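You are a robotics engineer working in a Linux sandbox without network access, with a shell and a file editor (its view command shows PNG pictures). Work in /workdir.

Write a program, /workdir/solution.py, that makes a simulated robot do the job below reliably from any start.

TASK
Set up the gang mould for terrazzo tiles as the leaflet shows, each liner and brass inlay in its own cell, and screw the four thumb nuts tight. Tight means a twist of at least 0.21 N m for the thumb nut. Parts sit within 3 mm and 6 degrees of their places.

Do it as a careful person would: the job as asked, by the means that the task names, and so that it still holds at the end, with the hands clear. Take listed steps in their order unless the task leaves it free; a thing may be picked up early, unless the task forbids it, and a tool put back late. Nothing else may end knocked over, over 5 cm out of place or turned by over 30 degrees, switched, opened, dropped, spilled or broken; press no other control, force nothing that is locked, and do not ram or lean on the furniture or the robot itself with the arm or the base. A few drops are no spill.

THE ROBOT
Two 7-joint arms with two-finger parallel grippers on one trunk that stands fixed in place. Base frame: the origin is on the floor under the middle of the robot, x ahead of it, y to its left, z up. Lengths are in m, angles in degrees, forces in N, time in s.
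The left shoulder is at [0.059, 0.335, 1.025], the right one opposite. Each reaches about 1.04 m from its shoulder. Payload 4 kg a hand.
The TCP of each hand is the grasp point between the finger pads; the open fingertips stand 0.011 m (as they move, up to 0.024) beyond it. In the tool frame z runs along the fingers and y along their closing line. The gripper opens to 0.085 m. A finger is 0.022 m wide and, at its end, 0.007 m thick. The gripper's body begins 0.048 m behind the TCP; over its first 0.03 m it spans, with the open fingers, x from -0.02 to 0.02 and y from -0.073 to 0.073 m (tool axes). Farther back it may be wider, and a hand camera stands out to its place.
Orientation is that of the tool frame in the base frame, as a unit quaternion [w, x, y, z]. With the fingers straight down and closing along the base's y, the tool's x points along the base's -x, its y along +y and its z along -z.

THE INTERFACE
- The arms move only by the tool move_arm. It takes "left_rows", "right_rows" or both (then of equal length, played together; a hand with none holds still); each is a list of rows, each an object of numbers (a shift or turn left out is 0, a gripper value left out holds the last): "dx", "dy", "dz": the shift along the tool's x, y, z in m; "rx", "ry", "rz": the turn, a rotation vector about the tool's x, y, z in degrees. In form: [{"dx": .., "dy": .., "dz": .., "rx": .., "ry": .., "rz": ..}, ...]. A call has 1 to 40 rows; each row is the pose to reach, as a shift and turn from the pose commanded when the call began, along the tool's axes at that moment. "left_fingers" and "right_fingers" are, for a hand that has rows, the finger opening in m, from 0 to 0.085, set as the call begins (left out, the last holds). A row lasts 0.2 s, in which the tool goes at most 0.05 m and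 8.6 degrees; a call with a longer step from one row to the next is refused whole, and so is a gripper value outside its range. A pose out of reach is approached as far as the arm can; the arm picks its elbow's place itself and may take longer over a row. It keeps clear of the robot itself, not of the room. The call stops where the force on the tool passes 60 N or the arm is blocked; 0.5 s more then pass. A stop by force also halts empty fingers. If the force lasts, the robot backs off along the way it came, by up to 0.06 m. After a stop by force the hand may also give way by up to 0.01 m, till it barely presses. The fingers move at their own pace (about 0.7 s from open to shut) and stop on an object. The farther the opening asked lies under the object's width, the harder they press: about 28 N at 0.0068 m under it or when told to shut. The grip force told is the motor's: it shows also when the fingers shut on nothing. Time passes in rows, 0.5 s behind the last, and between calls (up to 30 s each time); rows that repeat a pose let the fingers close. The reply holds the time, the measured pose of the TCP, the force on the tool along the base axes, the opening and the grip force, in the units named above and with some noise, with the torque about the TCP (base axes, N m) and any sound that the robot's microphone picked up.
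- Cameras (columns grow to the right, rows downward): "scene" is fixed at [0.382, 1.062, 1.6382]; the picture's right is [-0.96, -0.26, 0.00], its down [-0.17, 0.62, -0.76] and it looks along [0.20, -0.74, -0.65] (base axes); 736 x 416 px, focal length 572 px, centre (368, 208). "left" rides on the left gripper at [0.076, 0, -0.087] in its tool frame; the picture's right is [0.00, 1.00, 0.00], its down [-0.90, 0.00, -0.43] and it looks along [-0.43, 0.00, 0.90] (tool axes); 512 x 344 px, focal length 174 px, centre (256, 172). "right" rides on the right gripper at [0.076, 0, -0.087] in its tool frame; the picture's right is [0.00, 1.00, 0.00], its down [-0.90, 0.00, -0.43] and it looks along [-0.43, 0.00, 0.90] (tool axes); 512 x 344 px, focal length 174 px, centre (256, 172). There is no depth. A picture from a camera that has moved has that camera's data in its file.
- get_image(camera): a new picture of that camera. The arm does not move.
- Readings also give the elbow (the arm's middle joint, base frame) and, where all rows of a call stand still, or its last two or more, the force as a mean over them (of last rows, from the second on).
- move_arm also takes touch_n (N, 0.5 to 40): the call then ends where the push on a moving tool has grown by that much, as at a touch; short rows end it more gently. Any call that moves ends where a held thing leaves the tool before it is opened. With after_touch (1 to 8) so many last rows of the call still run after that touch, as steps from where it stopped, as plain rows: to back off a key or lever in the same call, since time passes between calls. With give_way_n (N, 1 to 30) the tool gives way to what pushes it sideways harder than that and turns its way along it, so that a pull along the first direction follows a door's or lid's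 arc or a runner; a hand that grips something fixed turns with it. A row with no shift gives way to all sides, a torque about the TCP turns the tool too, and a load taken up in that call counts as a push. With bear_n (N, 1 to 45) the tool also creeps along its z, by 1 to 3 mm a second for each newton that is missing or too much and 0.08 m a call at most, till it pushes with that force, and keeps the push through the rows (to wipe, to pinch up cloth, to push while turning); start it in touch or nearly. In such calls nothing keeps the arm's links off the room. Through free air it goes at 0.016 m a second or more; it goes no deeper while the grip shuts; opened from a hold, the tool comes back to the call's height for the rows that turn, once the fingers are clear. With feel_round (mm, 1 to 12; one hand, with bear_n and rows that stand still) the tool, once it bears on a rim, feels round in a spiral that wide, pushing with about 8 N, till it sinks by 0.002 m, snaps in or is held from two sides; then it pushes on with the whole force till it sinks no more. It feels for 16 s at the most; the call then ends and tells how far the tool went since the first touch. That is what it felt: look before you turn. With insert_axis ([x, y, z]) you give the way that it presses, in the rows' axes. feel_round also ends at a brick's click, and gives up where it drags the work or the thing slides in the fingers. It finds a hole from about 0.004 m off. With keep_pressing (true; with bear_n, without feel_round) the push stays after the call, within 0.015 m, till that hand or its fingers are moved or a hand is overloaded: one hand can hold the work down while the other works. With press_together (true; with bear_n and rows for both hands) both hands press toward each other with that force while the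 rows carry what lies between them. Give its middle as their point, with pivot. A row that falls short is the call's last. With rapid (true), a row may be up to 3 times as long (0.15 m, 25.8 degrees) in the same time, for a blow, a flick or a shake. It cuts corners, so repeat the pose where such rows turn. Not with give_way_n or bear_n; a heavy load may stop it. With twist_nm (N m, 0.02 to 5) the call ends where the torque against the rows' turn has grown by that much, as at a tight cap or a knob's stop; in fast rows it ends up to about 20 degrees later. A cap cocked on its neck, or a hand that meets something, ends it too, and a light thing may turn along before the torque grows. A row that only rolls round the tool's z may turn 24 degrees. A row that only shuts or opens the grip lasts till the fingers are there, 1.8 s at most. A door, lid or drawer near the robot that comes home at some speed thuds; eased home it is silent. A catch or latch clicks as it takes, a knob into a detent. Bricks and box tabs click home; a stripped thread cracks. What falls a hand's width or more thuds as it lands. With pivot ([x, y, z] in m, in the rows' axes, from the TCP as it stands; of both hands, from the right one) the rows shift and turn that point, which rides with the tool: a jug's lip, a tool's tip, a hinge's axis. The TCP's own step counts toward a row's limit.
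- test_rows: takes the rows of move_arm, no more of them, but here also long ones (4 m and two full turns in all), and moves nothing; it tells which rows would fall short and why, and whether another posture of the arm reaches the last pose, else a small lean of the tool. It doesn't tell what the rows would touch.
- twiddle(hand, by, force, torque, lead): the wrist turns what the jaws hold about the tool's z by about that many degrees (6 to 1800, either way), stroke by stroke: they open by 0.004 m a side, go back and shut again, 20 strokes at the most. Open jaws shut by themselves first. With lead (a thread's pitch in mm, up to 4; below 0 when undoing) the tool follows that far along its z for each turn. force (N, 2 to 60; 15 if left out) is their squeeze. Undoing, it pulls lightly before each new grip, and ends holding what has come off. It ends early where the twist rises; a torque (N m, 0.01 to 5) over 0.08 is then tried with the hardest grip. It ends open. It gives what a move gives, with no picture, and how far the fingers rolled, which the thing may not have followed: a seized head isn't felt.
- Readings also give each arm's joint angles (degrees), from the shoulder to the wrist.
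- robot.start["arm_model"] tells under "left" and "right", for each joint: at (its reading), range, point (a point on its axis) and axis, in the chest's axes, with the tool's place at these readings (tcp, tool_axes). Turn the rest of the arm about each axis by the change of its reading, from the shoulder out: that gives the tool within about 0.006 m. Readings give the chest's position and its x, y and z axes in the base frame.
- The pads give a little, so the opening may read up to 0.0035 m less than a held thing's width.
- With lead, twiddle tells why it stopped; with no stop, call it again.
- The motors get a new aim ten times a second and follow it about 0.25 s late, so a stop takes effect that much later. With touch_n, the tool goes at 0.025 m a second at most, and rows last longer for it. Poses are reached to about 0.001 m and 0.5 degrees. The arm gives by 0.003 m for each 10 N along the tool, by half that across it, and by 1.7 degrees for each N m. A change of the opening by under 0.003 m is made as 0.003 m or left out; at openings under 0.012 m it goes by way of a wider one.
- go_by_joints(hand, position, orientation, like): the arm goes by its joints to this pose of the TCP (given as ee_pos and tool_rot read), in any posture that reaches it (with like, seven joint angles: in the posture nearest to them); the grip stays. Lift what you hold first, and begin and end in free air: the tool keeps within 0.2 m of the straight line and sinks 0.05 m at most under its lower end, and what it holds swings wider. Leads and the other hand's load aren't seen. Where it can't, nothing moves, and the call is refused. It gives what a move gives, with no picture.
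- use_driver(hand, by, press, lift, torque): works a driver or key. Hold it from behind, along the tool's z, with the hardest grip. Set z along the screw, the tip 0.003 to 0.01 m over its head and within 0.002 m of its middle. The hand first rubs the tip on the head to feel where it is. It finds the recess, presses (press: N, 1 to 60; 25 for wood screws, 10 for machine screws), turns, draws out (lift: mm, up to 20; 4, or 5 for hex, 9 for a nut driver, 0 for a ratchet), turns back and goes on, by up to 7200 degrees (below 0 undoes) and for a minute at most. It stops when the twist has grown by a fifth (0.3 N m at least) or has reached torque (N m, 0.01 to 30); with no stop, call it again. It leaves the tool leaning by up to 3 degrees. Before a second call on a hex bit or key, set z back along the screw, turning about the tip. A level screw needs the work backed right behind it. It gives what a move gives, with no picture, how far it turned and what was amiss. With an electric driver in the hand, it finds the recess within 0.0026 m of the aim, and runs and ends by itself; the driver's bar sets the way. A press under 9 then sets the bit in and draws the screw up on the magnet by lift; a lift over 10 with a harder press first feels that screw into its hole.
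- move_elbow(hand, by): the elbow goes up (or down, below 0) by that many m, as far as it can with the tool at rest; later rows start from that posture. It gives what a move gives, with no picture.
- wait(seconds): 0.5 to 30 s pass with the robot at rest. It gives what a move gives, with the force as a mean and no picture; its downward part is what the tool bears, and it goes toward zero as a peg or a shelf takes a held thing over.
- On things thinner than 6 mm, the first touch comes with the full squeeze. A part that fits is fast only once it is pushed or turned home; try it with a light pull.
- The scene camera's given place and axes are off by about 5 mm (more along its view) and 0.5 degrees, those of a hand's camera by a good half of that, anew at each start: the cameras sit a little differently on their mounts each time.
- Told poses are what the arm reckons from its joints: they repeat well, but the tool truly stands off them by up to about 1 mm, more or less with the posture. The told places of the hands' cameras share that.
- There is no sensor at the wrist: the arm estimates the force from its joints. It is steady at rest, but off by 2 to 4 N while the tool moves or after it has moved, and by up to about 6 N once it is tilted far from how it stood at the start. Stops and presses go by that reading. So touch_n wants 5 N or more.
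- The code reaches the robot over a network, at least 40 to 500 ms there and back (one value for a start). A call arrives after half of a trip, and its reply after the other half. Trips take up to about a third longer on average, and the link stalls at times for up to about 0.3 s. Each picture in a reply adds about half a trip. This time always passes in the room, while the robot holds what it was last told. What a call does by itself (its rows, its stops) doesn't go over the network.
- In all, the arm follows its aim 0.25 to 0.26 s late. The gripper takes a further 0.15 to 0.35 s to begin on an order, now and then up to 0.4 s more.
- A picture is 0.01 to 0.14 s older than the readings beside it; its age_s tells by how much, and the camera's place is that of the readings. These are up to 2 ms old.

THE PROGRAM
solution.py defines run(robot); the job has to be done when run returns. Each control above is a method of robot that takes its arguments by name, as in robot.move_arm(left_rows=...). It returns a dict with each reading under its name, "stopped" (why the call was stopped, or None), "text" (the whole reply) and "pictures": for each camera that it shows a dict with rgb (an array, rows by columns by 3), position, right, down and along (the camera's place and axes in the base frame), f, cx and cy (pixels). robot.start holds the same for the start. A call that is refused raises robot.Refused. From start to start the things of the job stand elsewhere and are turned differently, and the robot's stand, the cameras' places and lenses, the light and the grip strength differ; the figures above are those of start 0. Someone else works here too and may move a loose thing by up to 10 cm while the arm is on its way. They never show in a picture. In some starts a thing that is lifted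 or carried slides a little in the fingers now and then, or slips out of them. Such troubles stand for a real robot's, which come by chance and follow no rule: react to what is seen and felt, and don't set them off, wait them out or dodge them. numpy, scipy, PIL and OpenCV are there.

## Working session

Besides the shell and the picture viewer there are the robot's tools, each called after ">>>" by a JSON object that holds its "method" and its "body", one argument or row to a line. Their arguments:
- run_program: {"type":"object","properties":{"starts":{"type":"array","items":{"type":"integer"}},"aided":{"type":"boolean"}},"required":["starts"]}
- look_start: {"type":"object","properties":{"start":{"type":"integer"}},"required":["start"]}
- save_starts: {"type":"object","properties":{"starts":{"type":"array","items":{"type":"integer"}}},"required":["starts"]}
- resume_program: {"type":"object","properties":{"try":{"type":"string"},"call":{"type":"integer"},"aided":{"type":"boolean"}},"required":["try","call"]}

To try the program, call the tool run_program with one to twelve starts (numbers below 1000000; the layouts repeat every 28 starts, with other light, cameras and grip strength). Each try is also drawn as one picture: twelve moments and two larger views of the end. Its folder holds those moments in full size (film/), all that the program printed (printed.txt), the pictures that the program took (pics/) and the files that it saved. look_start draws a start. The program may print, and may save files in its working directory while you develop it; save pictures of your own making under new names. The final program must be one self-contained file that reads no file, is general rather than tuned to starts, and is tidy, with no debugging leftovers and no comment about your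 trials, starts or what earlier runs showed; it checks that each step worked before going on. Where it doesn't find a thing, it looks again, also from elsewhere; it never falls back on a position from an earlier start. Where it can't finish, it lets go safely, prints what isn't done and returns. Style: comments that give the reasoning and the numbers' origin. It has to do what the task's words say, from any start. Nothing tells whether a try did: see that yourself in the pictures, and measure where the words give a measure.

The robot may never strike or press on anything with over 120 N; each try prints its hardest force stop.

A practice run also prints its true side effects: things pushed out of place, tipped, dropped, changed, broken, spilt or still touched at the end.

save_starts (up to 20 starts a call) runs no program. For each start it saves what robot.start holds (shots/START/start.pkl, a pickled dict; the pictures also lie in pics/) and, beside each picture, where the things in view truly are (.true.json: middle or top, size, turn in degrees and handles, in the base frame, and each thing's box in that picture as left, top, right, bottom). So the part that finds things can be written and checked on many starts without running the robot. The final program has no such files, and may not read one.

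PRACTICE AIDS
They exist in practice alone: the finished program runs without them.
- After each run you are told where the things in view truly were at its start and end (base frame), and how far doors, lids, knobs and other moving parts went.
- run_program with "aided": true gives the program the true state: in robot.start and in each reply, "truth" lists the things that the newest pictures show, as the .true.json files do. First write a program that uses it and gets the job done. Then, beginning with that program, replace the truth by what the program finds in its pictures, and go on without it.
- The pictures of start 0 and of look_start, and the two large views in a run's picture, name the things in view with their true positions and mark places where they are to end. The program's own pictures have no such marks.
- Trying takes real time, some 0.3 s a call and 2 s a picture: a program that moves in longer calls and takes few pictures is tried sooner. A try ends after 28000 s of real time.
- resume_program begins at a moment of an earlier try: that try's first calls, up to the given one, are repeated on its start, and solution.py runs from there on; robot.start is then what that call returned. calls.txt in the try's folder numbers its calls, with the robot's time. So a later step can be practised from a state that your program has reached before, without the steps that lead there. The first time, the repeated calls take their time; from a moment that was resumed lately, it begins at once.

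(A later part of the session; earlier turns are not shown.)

```bash
cd /workdir && for r in 100 107 99 113; do echo == $r; awk '/plan strap/{on=1} /plan thumb/{on=0} on' runs/036_start$r/trace.txt | grep 'plan\|down\|felt\|seated' | cut -c1-140; done; awk '/plan divider 2/{on=1} /plan divider 3/{on=0} on' runs/036_start100/trace.txt | grep -v look | cut -c1-150;  awk '/plan round/{on=1} /plan square/{on=0} on' runs/036_start107/trace.txt | cut -c1-150
```

```text
== 100
  plan strap, pin side left False 6.43 -0.0 30.2 6.0 0.0 0.0
set down 0.4 l [598.9 100.8 774. ] e [ 0.5 -0.5 -0. ] [-0.42  0.05 -0.03] F [-0.7 -1.5  3.1] Tq [0.81, 0.06, 0.43] w 30.0 41.7 t 714.2  11 (
  plan strap, pin side right True 3.58 30.0 30.2 6.0 0.0 0.0
down 16.3 r [785.5 -67.1 819.7] e [0.1 0.4 0. ] [0.18 0.02 0.08] F [0.1 1.1 0.6] Tq [0.08, 0.12, 0.01] w 30.0 42.2 t 745.8  9 (right hand): 
felt 4.8 [-0.5 -0.6] r [784.9 -68.1 808.2] e [0. 0. 0.] [0. 0. 0.] F [-0.8  0.5  2.6] Tq [0.15, 0.3, -0.04] w 30.0 41.5 t 749.4  3 (right ha
  seated strap, pin side 0.55 0.69 448 [ 0.41  0.27  3.81  0.07 -1.27  0.05]
  plan strap, plain side left True 1.41 15.0 30.2 6.0 0.0 0.0
down 17.0 l [685.7 -65.3 819.7] e [-0.4 -0.  -0. ] [-0.73  0.21 -0.12] F [1.  1.2 0.5] Tq [-0.22, -0.02, 0.19] w 30.0 41.5 t 780.8  11 (left
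felt 1.0 [-1.8  2.2] l [684.3 -63.1 803.7] e [0. 0. 0.] [0. 0. 0.] F [-0.5  0.8  5.1] Tq [0.05, -0.18, 0.1] w 30.0 42.3 t 788.3  3 (left han
  seated strap, plain side 0.54 0.78 582 [-1.47 -0.12  1.35  0.07 -0.01 -0.06]
== 107
  plan strap, pin side left True 2.01 15.0 30.2 6.0 0.0 0.0
down 14.3 l [774.1 163.2 818. ] e [-0.2 -0.1  0. ] [ 0.19  0.22 -0.06] F [ 0.2 -0.5 -2.2] Tq [-0.07, -0.08, -0.12] w 30.0 21.4 t 747.6  9 (l
felt -1.4 [-0.7  0.2] l [773.6 163.5 802.3] e [0. 0. 0.] [0. 0. 0.] F [-0.5  0.9  6.6] Tq [-0.19, 0.26, -0.26] w 30.0 21.0 t 761.2  3 (left 
  seated strap, pin side 0.6 0.83 549 [ 0.3   0.01 -0.41  0.37 -0.19 -0.11]
  plan strap, plain side left True 0.79 5.0 30.2 6.0 0.0 0.0
down 4.3 l [673.7 158.6 806.7] e [-0.3 -0.4 -0. ] [-0.14 -0.06  0.12] F [0.2 1.1 0.8] Tq [-0.35, -0.05, -0.08] w 30.0 20.7 t 793.7  6 (left 
  seated strap, plain side 0.5 0.79 620 [ 1.1   0.54  3.62  0.04 -1.57  0.18]
== 99
  plan strap, pin side left False 6.89 5.0 30.2 6.0 0.0 0.0
set down 0.3 l [581.7 215.9 772.2] e [ 0.5 -0.4  0. ] [0.19 0.03 0.15] F [ 0.5  0.6 -0.3] Tq [0.05, -0.01, 0.07] w 30.0 20.8 t 867.9  11 (le
  plan strap, pin side left True 4.04 35.0 30.2 6.0 0.0 0.0
down 0.2 l [787.6  70.6 803.6] e [0.3 0.4 3.2] [-0.08  0.13 -0.02] F [-1.2  1.9  2.7] Tq [-0.14, -0.18, 0.1] w 30.0 20.6 t 901.6  
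  seated strap, pin side 0.57 0.82 395 [-0.57 -0.09  0.69  0.11  0.18 -0.01]
  plan strap, plain side left True 0.82 5.0 30.2 6.0 0.0 0.0
down 5.2 l [687.   61.7 807. ] e [ 0.5 -0.1  0. ] [0.14 0.06 0.06] F [-0.2  0.3  0.4] Tq [0.1, -0.25, 0.18] w 30.0 20.8 t 939.7  6 (left han
  seated strap, plain side 0.54 0.75 583 [-0.6  -0.28  3.71 -0.11  1.44  0.19]
== 113
  plan strap, pin side left False 6.86 -0.0 30.2 6.0 0.0 0.0
set down 0.2 l [565.5 163.9 773.7] e [ 0.7 -0.4  3.2] [0.14 0.09 0.02] F [-1.9 -0.1  3.2] Tq [0.16, 0.02, 0.14] w 29.9 25.7 t 810.7  
  plan strap, pin side right True 4.01 35.0 30.2 6.0 0.0 0.0
down 4.6 r [783.3 -18.9 810.6] e [ 0.3 -0.2 -0. ] [ 0.22  0.01 -0.08] F [ 0.4 -0.5 -0.6] Tq [0.21, 0.16, 0.06] w 29.9 25.8 t 851.4  7 (right
  seated strap, pin side 0.67 0.77 479 [ 0.42 -0.24  3.85  0.17 -2.54 -0.27]
  plan strap, plain side left True 0.85 5.0 30.2 6.0 0.0 0.0
down 2.7 l [683.8  -2.1 806.7] e [-0.  -0.3 -0. ] [ 0.6   0.05 -0.05] F [-0.4  0.4  1.7] Tq [-0.19, -0.06, 0.05] w 29.9 25.6 t 888.2  6 (lef
  seated strap, plain side 0.47 0.77 641 [-0.92 -0.15  2.78  0.32  0.66  0.01]
  plan divider 2 right True 1.05 10.0 7.8 6.0 0.0 0.0
  confirm divider 0.39 0.34 [-0.27 -0.36  0.    0.    0.    0.04]
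gripped 7.8 r [ 735.5 -293.1  804.8] e [ 0.  -0.3 -0.1] [ 0.01 -0.08 -0.14] F [-0.7  0.3  0.1] Tq [-0.1, -0.22, -0.06] w 7.9 42.4 t 523.1  
  held 0.37 0.37 0.23 [ 0.3   0.07 -0.02  0.01 -0.   -0.03]
  held 0.41 0.41 0.33 [-0.    0.02 -0.01  0.01  0.03 -0.03]
  mould 0.4 0.4 3545 [ 0.26  0.21 -0.59 -0.    0.08 -0.13]
down 9.1 r [738.4 -10.5 815.7] e [ 0.6 -0.2 -0. ] [ 0.03 -0.04  0.24] F [-0.4  0.7  0.2] Tq [-0.13, 0.06, -0.04] w 7.9 42.1 t 539.0  11 (right hand): 
felt 8.6 [-2.6 -3.3] r [735.2 -13.6 815.2] e [0. 0. 0.] [0. 0. 0.] F [0.2 0.4 7.6] Tq [-0.04, 0.29, 0.01] w 7.9 41.6 t 556.2  
felt 8.6 [ 0.6 -3. ] r [738.4 -13.3 815.2] e [0. 0. 0.] [0. 0. 0.] F [-0.5  0.6  8.4] Tq [-0.05, 0.1, 0.03] w 7.9 42.0 t 563.4  3 (right hand): it san
felt 8.4 [-2.2 -4.4] r [735.6 -14.7 815. ] e [0. 0. 0.] [0. 0. 0.] F [-1.7 -0.5  7.7] Tq [-0.13, 0.11, -0.13] w 7.9 42.0 t 573.6  3 (right hand): it s
  held 0.37 0.21 0.37 0.33 [ 0.1   0.13  1.92  0.03  1.5  -0.13]
  mould 0.42 0.42 3482 [ 0.55 -0.05 -0.73 -0.01  0.05  0.2 ]
down 10.7 r [738.7 -10.9 815.5] e [ 0.7 -0.1 -0. ] [ 0.27 -0.17 -0.06] F [ 0.1 -0.8  0.5] Tq [0.05, 0.2, 0.07] w 7.9 41.9 t 588.4  9 (right hand): the
felt 2.2 [ 0.4 -1.8] r [738.4 -12.6 807. ] e [0. 0. 0.] [0. 0. 0.] F [-1.2 -0.8  5.6] Tq [0.08, -0.02, 0.07] w 7.9 41.5 t 593.3  3 (right hand): it sa
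  mould 0.43 0.43 3814 [ 0.14  0.23 -0.73 -0.01  0.09 -0.13]
  seated divider 2 0.35 0.46 194 [ 0.03  0.45  1.58 -1.06 -0.72 -0.25]
== checkpoint 11 call 294 t 595.7 cpu 70
  plan round inlay right True 2.93 35.0 34.29 6.0 0.0 0.0
  [look r 174 ]
  confirm round inlay 0.45 0.42 0.23 0.36 [ 0.32 -1.32  0.    0.    0.    0.  ]
gripped 34.3 r [ 859.  -177.6  768.9] e [-0.4  0.3 -0.3] [ 0.01 -0.16  0.09] F [-1.  -0.6  0.8] Tq [-0.15, 0.14, 0.09] w 34.0 20.5 t 403.8  
  [look r 178 ]
  held 0.35 0.35 0.32 [-0.39  0.13 -0.03  0.02  0.04  0.01]
  [look r 183 ]
  held 0.31 0.21 0.14 [ 0.14  0.04 -4.63 -0.04  0.19  0.01]
  [look r 185 ]
  held 0.38 0.19 0.13 [ 0.28 -0.04 -1.77 -0.04  0.45 -0.  ]
  mould 0.54 0.54 3076 [-1.27 -0.25 -0.24  0.01  0.03  0.02]
  seated red liner 0.34 0.5 261 [ 0.47 -0.02 -0.02  0.    0.    0.31]
down -3.8 r [709.6 245.4 791.4] e [ 0.4 -0.  -0.8] [-0.2  -0.4   0.06] F [ 1.7 -1.4  0.1] Tq [0.16, 0.33, 0.21] w 34.0 21.1 t 423.9  
  [look r 191 ]
  mould 0.55 0.55 2858 [ 0.24  0.28 -0.13  0.    0.04  0.02]
  seated round inlay 0.37 0.5 206 [ 0.05  0.05 -0.83 -0.04 -0.07 -0.02]
== checkpoint 7 call 191 t 427.2 cpu 60
```

```bash
cd /workdir && wc -l src/*.py && cat src/10_geometry.py src/20_models.py src/25_kinds.py
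```

```text
   216 src/10_geometry.py
   138 src/20_models.py
   102 src/25_kinds.py
   280 src/30_vision.py
   230 src/35_find.py
   174 src/37_strays.py
   203 src/40_arms.py
   330 src/50_plan.py
    67 src/55_seats.py
   218 src/60_bench.py
   547 src/70_job.py
    12 src/80_run.py
  2517 total
import functools
import itertools

import cv2
import numpy as np
from scipy.spatial import ConvexHull, KDTree
from scipy.spatial.transform import Rotation

MM = 0.001
DEG = np.pi / 180
X, Y, Z = np.eye(3)


# ---------------------------------------------------------------------------
# Poses (4 x 4 matrices)
# ---------------------------------------------------------------------------

def shift(x=0.0, y=0.0, z=0.0):
    pose = np.eye(4)
    pose[:3, 3] = x, y, z
    return pose


def turn(axis, degrees):
    pose = np.eye(4)
    pose[:3, :3] = Rotation.from_rotvec(np.asarray(axis, float) * degrees * DEG).as_matrix()
    return pose


def flat(x, y, z, yaw):
    return shift(x, y, z) @ turn(Z, yaw)


def inv(pose):
    out = np.eye(4)
    out[:3, :3] = pose[:3, :3].T
    out[:3, 3] = -pose[:3, :3].T @ pose[:3, 3]
    return out


def apply(pose, points):
    return np.asarray(points, float) @ pose[:3, :3].T + pose[:3, 3]


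def from_step(step):
    """The pose for a step: a shift in m and a rotation vector in radians."""
    pose = shift(*step[:3])
    pose[:3, :3] = Rotation.from_rotvec(step[3:]).as_matrix()
    return pose


def to_step(pose):
    return np.r_[pose[:3, 3], Rotation.from_matrix(pose[:3, :3]).as_rotvec()]


def apart(a, b):
    """Distance in m and angle in degrees between two poses."""
    step = to_step(inv(a) @ b)
    return np.linalg.norm(step[:3]), np.linalg.norm(step[3:]) / DEG


def yaw_of(pose):
    return np.arctan2(pose[1, 0] - pose[0, 1], pose[0, 0] + pose[1, 1]) / DEG


def tilt_of(pose):
    return np.arccos(np.clip(pose[2, 2], -1, 1)) / DEG


def upright(pose):
    return tilt_of(pose) < 1


def askew(pose):
    """More tilted than a bar that has tipped over a batten of its rack."""
    return tilt_of(pose) > 8


def levelled(pose):
    return flat(*pose[:3, 3], yaw_of(pose))


def raised(pose, height):
    return shift(z=height) @ pose


def wrap(degrees, period=360.0):
    return (degrees + period / 2) % period - period / 2


def unit(v):
    return v / np.maximum(np.linalg.norm(v, axis=-1, keepdims=True), 1e-12)


# ---------------------------------------------------------------------------
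# Shapes: convex solids (what blocks a view or a finger) and edges (what a
# picture shows)
# ---------------------------------------------------------------------------

class Solid:
    """The convex hull of some points. One may look through it along its `bore`, another solid."""

    def __init__(self, corners, bore=None):
        self.corners, self.bore = np.asarray(corners, float), bore
        planes = ConvexHull(self.corners).equations
        planes = planes[np.unique(planes.round(6) + 0.0, axis=0, return_index=True)[1]]
        self.normals, self.offsets = planes[:, :3], planes[:, 3]
        self.middle = (self.corners.min(0) + self.corners.max(0)) / 2
        self.radius = np.linalg.norm(self.corners - self.middle, axis=1).max()

    def moved(self, pose):
        return Solid(apply(pose, self.corners), self.bore and self.bore.moved(pose))

    def gap(self, points):
        """How far the points are outside (below zero: inside)."""
        return (points @ self.normals.T + self.offsets).max(-1)

    def span(self, eye, points, grow):
        """Where sight lines enter and leave the solid, as shares of the way from the eye to the points."""
        start = self.normals @ eye + self.offsets - grow
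        slope = (points - eye) @ self.normals.T
        at = -start / np.where(np.abs(slope) < 1e-12, 1e-12, slope)
        return np.where(slope < 0, at, 0.0).max(1), np.where(slope >= 0, at, 1.0).min(1).clip(max=1.0)

    def hides(self, eye, points):
        """Which points the solid hides from the eye. It is shrunk a little, so as not to hide its own edges."""
        enters, leaves = self.span(eye, points, -0.25 * MM)
        first, last = self.bore.span(eye, points, 0.25 * MM) if self.bore else (1.0, 0.0)
        return (enters < leaves) & ((enters < first) | (leaves > last))


def wire(solid, spacing):
    """Points along a solid's edges and diagonals."""
    ends = solid.corners[ConvexHull(solid.corners).simplices]
    shares = np.linspace(0, 1, int(2 * solid.radius / spacing) + 2)[:, None, None, None]
    points = (ends * shares + np.roll(ends, 1, 1) * (1 - shares)).reshape(-1, 3)
    points = np.r_[solid.corners, points]
    return points[np.unique((points / spacing).round(), axis=0, return_index=True)[1]]


def rectangle(length, width, x=0.0, y=0.0):
    return np.array([(-1, -1), (1, -1), (1, 1), (-1, 1)]) * (length / 2, width / 2) + (x, y)


def polygon(radius, corners=24, x=0.0, y=0.0, first=0.0):
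    a = first * DEG + np.arange(corners) * 2 * np.pi / corners
    return radius * np.c_[np.cos(a), np.sin(a)] + (x, y)


def prism(outline, low, high):
    return [(x, y, z) for x, y in outline for z in (low, high)]


class Shape:
    """A part's model. It is described in mm and kept in m."""

    SPACING = 1.5  # mm between edge samples: about two pixels from close by

    def __init__(self):
        self.solids, self.middles, self.radii = [], np.zeros((0, 3)), np.zeros(0)
        # per sample: point, direction, the normals of the two faces that meet
        # there, the length that it stands for, and 1 if it shows only as a contour
        self.samples = np.zeros((0, 14))
        self.vague = []   # the solids that show edges which the model leaves out

    def edge(self, a, b, face_a, face_b, contour=False):
        a, b = np.asarray(a, float), np.asarray(b, float)
        length = np.linalg.norm(b - a)
        count = max(1, int(round(length / self.SPACING)))
        points = a + np.outer((np.arange(count) + 0.5) / count, b - a)
        rest = np.r_[unit(b - a), face_a, face_b, length / count * MM, contour]
        self.samples = np.r_[self.samples, np.c_[points * MM, np.tile(rest, (count, 1))]]

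    def rim(self, outline, z, face=Z, inward=False):
        """The edge where walls along an anticlockwise outline meet a level face."""
        for a, b in zip(outline, np.roll(outline, -1, 0)):
            wall = unit(np.array([b[1] - a[1], a[0] - b[0], 0.0]))
            self.edge((*a, z), (*b, z), face, -wall if inward else wall)
        return self

    def walls(self, outline, low, high, smooth=False):
        """The upright edges of a prism; those of a round one show only as its contour."""
        sides = np.roll(outline, -1, 0) - outline
        normals = unit(np.c_[sides[:, 1], -sides[:, 0], np.zeros(len(sides))])
        for i, corner in enumerate(outline):
            self.edge((*corner, low), (*corner, high), normals[i - 1], normals[i], smooth)
        return self

    def add(self, solid):
        self.solids.append(solid)
        self.middles, self.radii = np.r_[self.middles, [solid.middle]], np.r_[self.radii, solid.radius]
        return self

    def lump(self, corners):
        """A convex solid of which only the room that it takes matters."""
        return self.add(Solid(np.asarray(corners, float) * MM))

    def solid(self, outline, low, high):
        return self.lump(prism(outline, low, high))

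    def block(self, outline, low, high, smooth=False):
        self.rim(outline, high).rim(outline, low, -Z).walls(outline, low, high, smooth)
        return self.solid(outline, low, high)

    def hole(self, diameter, x, y, z):
        return self.rim(polygon(diameter / 2, 16, x, y), z, inward=True)

    def join(self, other, pose):
        """Add another shape's edges and solids at a pose."""
        samples = other.samples.copy()
        samples[:, :12] = (samples[:, :12].reshape(-1, 4, 3) @ pose[:3, :3].T).reshape(-1, 12)
        samples[:, :3] += pose[:3, 3]
        self.samples = np.r_[self.samples, samples]
        for solid in other.solids:
            self.add(solid.moved(pose))
        return self


# ---------------------------------------------------------------------------
# The hand
# ---------------------------------------------------------------------------

CAMERA = shift(0.076, 0.0, -0.087) @ turn(Y, -25.45) @ turn(Z, 90)   # in the tool frame
PAD = (22, 37.5)   # mm: width and length of a finger's pad


def tip_ahead(opening):
    """How far the fingertips stand beyond the TCP: they swing on 57.5 mm links."""
    sideways = 0.037 - (0.0854 - opening) / 2
    return 0.011 + np.sqrt(0.0575 ** 2 - sideways ** 2) - 0.044


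@functools.cache
def hand_at(opening):
    """The gripper and its camera in the tool frame, at an opening in whole mm."""
    tip, half = tip_ahead(opening * MM) / MM, opening / 2
    hand = Shape().lump(prism(rectangle(40, 76), -80, -52))
    for s in (-1, 1):
        hand.lump(prism(rectangle(22, 7, 0, s * (half + 3.5)), tip - PAD[1], tip))
        back = [(x, y, tip - z) for x in (-11, 11) for y, z in ((3, 13), (7.5, 13))]
        back += [(x, y, tip - z) for x in (-14, 14) for y, z in ((3, 38), (21, 34), (32, 50), (3, 52))]
        link = [(x, y, tip - z) for x in (-19.5, 19.5) for y, z in ((1, 44), (32, 48))]
        link += [(x, y - half, z) for x in (-19.5, 19.5)
                 for y, z in ((7, -78), (max(68, half + 32), -85))]
        for corners in (back, link):
            hand.lump([(x, s * (half + y), z) for x, y, z in corners])
    hand.in_view = list(hand.solids)
    hand.lump(prism(polygon(39, 12), -300, -82))
    return hand.lump(prism(rectangle(72, 46, 70, 0), -130, -76))


def hand_shape(opening):
    return hand_at(int(round(opening / MM)))


def pad_edges(opening):
    """The edges of the two pads that the hand's camera sees, as measured in its pictures."""
    pads, tip, half = Shape(), tip_ahead(opening) / MM, opening / 2 / MM
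    for s in (-1, 1):
        for a, b in (((9.9, 2, -2.6), (9.9, 6.5, -2.6)), ((9.9, 2, -37), (9.9, 6.5, -37)),
                     ((9.9, 7.2, -2.5), (9.9, 7.2, -35.5)), ((9.9, 1.8, -3.5), (9.9, 1.8, -34.5)),
                     ((7, 0.7, 1.05), (-9, 0.7, 1.05)), ((-12.4, 0.7, -4.5), (-12.4, 0.7, -33.5))):
            pads.edge(*[(x, s * (half + y), tip + z) for x, y, z in (a, b)], X, X)
    return pads.samples


# ---------------------------------------------------------------------------
# The parts. Sizes (mm) are measured in close pictures; every part's frame lies
# in the middle of its foot, with z up.
# ---------------------------------------------------------------------------

PLATE, SIDE, STRAP, LINER, BOSS, INLAY, NUT = 11, 28, 8, 9, 15, 19, 14   # heights
STUD_TOP, PIN_TOP = 55, 36.5
TOP = PLATE + SIDE + STRAP   # where the nuts bear
STUDS = [(x, y) for y in (-50, 50) for x in (-87, 87)]
PITCH = 58              # from cell to cell
PIN_Y, BOSS_Y = 24, -8
BAR = (256, 30.2)       # outline of the sides and the straps
HOLE = 8.5              # diameter of all holes
HUB = 4                 # a nut's teeth begin this far above its foot
THREAD = 2150           # degrees from a nut's first hold on its stud to the strap (7.5 mm at 1.25 mm a turn)
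CELLS = {"red": -1.5, "blue": -0.5, "green": 0.5, "yellow": 1.5}   # leaflet, pins away
FORMS = {"red": "round", "blue": "square", "yellow": "hexagon"}
BOSSES = {"red": 28.1, "blue": 24.6, "yellow": 26.7}   # widths across the flats


def form(name, width, y=0.0):
    """The outline of a boss or an inlay, by its width across the flats."""
    corners, first = {"round": (24, 0), "square": (4, 45), "hexagon": (6, 30)}[name]
    return polygon(width / 2 / np.cos(np.pi / corners), corners, 0, y, first)


def base_shape():
    shape = Shape().block(rectangle(279.4, 149.4), 0, PLATE)
    for x, y in STUDS:
        shape.block(polygon(3.7, 12, x, y), PLATE, STUD_TOP, smooth=True)
    for cell in CELLS.values():
        shape.block(polygon(4, 12, cell * PITCH, PIN_Y), PLATE, PIN_TOP, smooth=True)
    return shape


def side_shape():
    """The slots face +y."""
    corners, face, floor = rectangle(*BAR), BAR[1] / 2, 9.5
    slots = [(slot * PITCH + x, y) for slot in (2, 1, 0, -1, -2)
             for x, y in ((4.3, face), (4.3, floor), (-4.3, floor), (-4.3, face))]
    outline = np.r_[corners[:3], slots, corners[3:]]
    shape = Shape().rim(outline, SIDE).rim(outline, 0, -Z).walls(outline, 0, SIDE)
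    shape.solid(rectangle(BAR[0], face + floor, 0, (floor - face) / 2), 0, SIDE)
    for low, high in ((-128, -120.3), (-111.7, -62.3), (-53.7, -4.3)):
        for s in (-1, 1):
            shape.solid(rectangle(high - low, BAR[1], s * (low + high) / 2), 0, SIDE)
    for x, _ in STUDS[:2]:
        shape.hole(HOLE, x, 0, SIDE)
    return shape


def strap_shape():
    shape = Shape().block(rectangle(*BAR), 0, STRAP)
    for x, _ in STUDS[:2]:
        shape.hole(HOLE, x, 0, STRAP)
    return shape


def liner_shape(colour):
    shape = Shape().block(rectangle(48.2, 68.2), 0, LINER).hole(HOLE, 0, PIN_Y, LINER)
    if colour in FORMS:
        return shape.block(form(FORMS[colour], BOSSES[colour], BOSS_Y), LINER, BOSS, colour == "red")
    # Green has rounded ribs instead, whose edges seem to shift with the light.
    shape.vague = shape.solid(rectangle(44, 44, 0, -9), LINER, 11).solids[-1:]
    return shape


def inlay_shape(name):
    """A tube. Inside, its wall fades into the shadow at its foot, which so seems a little wider."""
    outer = {"round": 34, "square": 30, "hexagon": 32.4}[name]
    shape = Shape().block(form(name, outer), 0, INLAY, name == "round")
    shape.solids[0].bore = Shape().solid(form(name, outer - 4), 0, INLAY).solids[0]
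    return shape.rim(form(name, outer - 5), INLAY, inward=True).rim(form(name, outer - 4), 0, inward=True)


def divider_shape():
    shape = Shape().block(rectangle(78.8, 7.7), 0, 27).block(rectangle(32.5, 7.7), 27, 41)
    x, _, z = shape.samples[:, :3].T / MM
    shape.samples = shape.samples[(abs(x) > 16.3) | (abs(z - 27) > 0.1)]   # tab and body are flush
    return shape


def nut_shape():
    """A star of twelve teeth on a low hub."""
    teeth, gaps = polygon(15.4, 12), polygon(13.1, 12, first=15)
    star = np.stack([teeth, gaps], 1).reshape(-1, 2)
    shape = Shape().rim(star, NUT).rim(star, HUB, -Z).hole(HOLE, 0, 0, NUT)
    return shape.solid(polygon(13.5, 12), HUB, NUT).solid(polygon(7, 8), 0, HUB)


class Kind:
    """A sort of part: its model, colour and count, and the turn that leaves it looking the same."""

    def __init__(self, name, shape, colour, count, period):
        self.name, self.shape, self.colour, self.count, self.period = name, shape, colour, count, period
        self.corners = np.concatenate([solid.corners for solid in shape.solids])
        # Points scattered through the body: each must show the part's colour.
        scatter = np.random.default_rng(0).uniform(self.corners.min(0), self.corners.max(0), (900, 3))
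        inside = np.min([solid.gap(scatter) for solid in shape.solids], 0) < -1.0 * MM
        self.body = scatter[inside][:40]
        self.size = np.ptp(self.corners, axis=0)
        self.middle = self.size * (0, 0, 0.5)
        self.skin = np.concatenate([wire(solid, self.size.max() / 14) for solid in shape.solids])
        self.hull, self.reversible = Solid(self.corners), colour in ("white", "brass") or name == "strap"
        self.rivals = [self]   # the kinds that only a close look tells from this one


BASE = Kind("base", base_shape(), "grey", 1, 360)
SIDES = Kind("slotted side", side_shape(), "white", 2, 360)
STRAPS = Kind("strap", strap_shape(), "grey", 2, 180)
DIVIDERS = Kind("divider", divider_shape(), "grey", 5, 180)
NUTS = Kind("thumb nut", nut_shape(), "dark", 4, 30)
LINERS = {colour: Kind(colour + " liner", liner_shape(colour), colour, 1, 360) for colour in CELLS}
INLAYS = {colour: Kind(name + " inlay", inlay_shape(name), "brass", 1,
                       {"round": 0, "square": 90, "hexagon": 60}[name])
          for colour, name in FORMS.items()}
for inlay in INLAYS.values():
    inlay.rivals = list(INLAYS.values())

# The boards on which the parts are laid out (taken to reach into the bench, so that a depth
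# in them counts from their top). The rack has two battens; each divider stands in a cradle.
TRAY = Kind("board", Shape().solid(rectangle(280, 240), -20, 9), "wood", 1, 180)
LINER_TRAY = Kind("liner board", Shape().solid(rectangle(100, 310), -20, 9), "wood", 1, 180)
RACK = Kind("rack", Shape().solid(rectangle(280, 240), -20, 9).solid(rectangle(11, 228, -52), 9, 17)
            .solid(rectangle(11, 228, 52), 9, 17), "wood", 1, 180)
CRADLE = Kind("cradle", Shape().solid(rectangle(60, 4, 0, 6.5), 0, 8).solid(rectangle(60, 4, 0, -6.5), 0, 8),
              "wood", 5, 180)

TABLE, FRONT = 0.740, 0.502          # the bench's top and its near edge
BOARD = TABLE + 9 * MM               # the top of the boards


def rested(kind, pose, level):
    """The pose, raised or lowered till the part's lowest corner is on a level."""
    return raised(pose, level - apply(pose, kind.corners)[:, 2].min())


class Thing:
    def __init__(self, kind, pose, sure=True):
        self.kind, self.pose = kind, pose
        self.sure = sure   # False while it takes a look from all sides to tell how it lies

    @property
    def middle(self):
        return apply(self.pose, self.kind.middle)


class Room:
    """Everything that a hand could run into."""

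    # Behind the parts stand the leaflet, which leans back, and a cloth: hands keep out.
    BACK = Shape().lump([(x + lean, y, z) for x in (915, 1400) for y in (-900, 900)
                         for lean, z in ((0, 785), (100, 1100))])

    def __init__(self, things):
        placed = [(thing.kind.shape, thing.pose) for thing in things] + [(self.BACK, np.eye(4))]
        self.planes, boxes = [], []
        for shape, pose in placed:
            for solid in shape.solids:
                self.planes.append(np.c_[solid.normals, solid.offsets] @ inv(pose))
                corners = apply(pose, solid.corners)
                boxes.append((corners.min(0) - 0.01, corners.max(0) + 0.01))
        self.lows, self.highs = np.swapaxes(boxes, 0, 1)

    def gaps(self, points):
        """How far each point is from the nearest thing, up to 10 mm."""
        shape, points = points.shape[:-1], points.reshape(-1, 3)
        gaps = np.minimum(points[:, 2] - TABLE, 0.01)
        for i in np.flatnonzero(((self.lows < points.max(0)) & (self.highs > points.min(0))).all(1)):
            near = np.flatnonzero(((points > self.lows[i]) & (points < self.highs[i])).all(1))
            planes = self.planes[i]
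            gaps[near] = np.minimum(gaps[near], (points[near] @ planes[:, :3].T + planes[:, 3]).max(1))
        return gaps.reshape(shape)

    def bears(self, kind, pose):
        """Whether a part can rest in this pose: sunk into nothing, and borne on all sides."""
        points = apply(pose, kind.skin)
        gaps = self.gaps(points)
        feet = (points[gaps < 3 * MM, :2] / MM).astype(np.float32)
        if gaps.min() < -4 * MM or not len(feet):
            return False
        middle = apply(pose, kind.middle)[:2] / MM
        return cv2.pointPolygonTest(cv2.convexHull(feet), middle.tolist(), True) > -4

    def lay(self, kind, pose):
        """The pose, raised or lowered by up to 3 mm onto what bears the part's lowest points."""
        points = apply(pose, kind.skin)
        gaps = self.gaps(points[points[:, 2] < points[:, 2].min() + 0.3 * MM])
        gaps = gaps[np.abs(gaps) < 3 * MM]
        return raised(pose, -np.median(gaps)) if len(gaps) else pose
```

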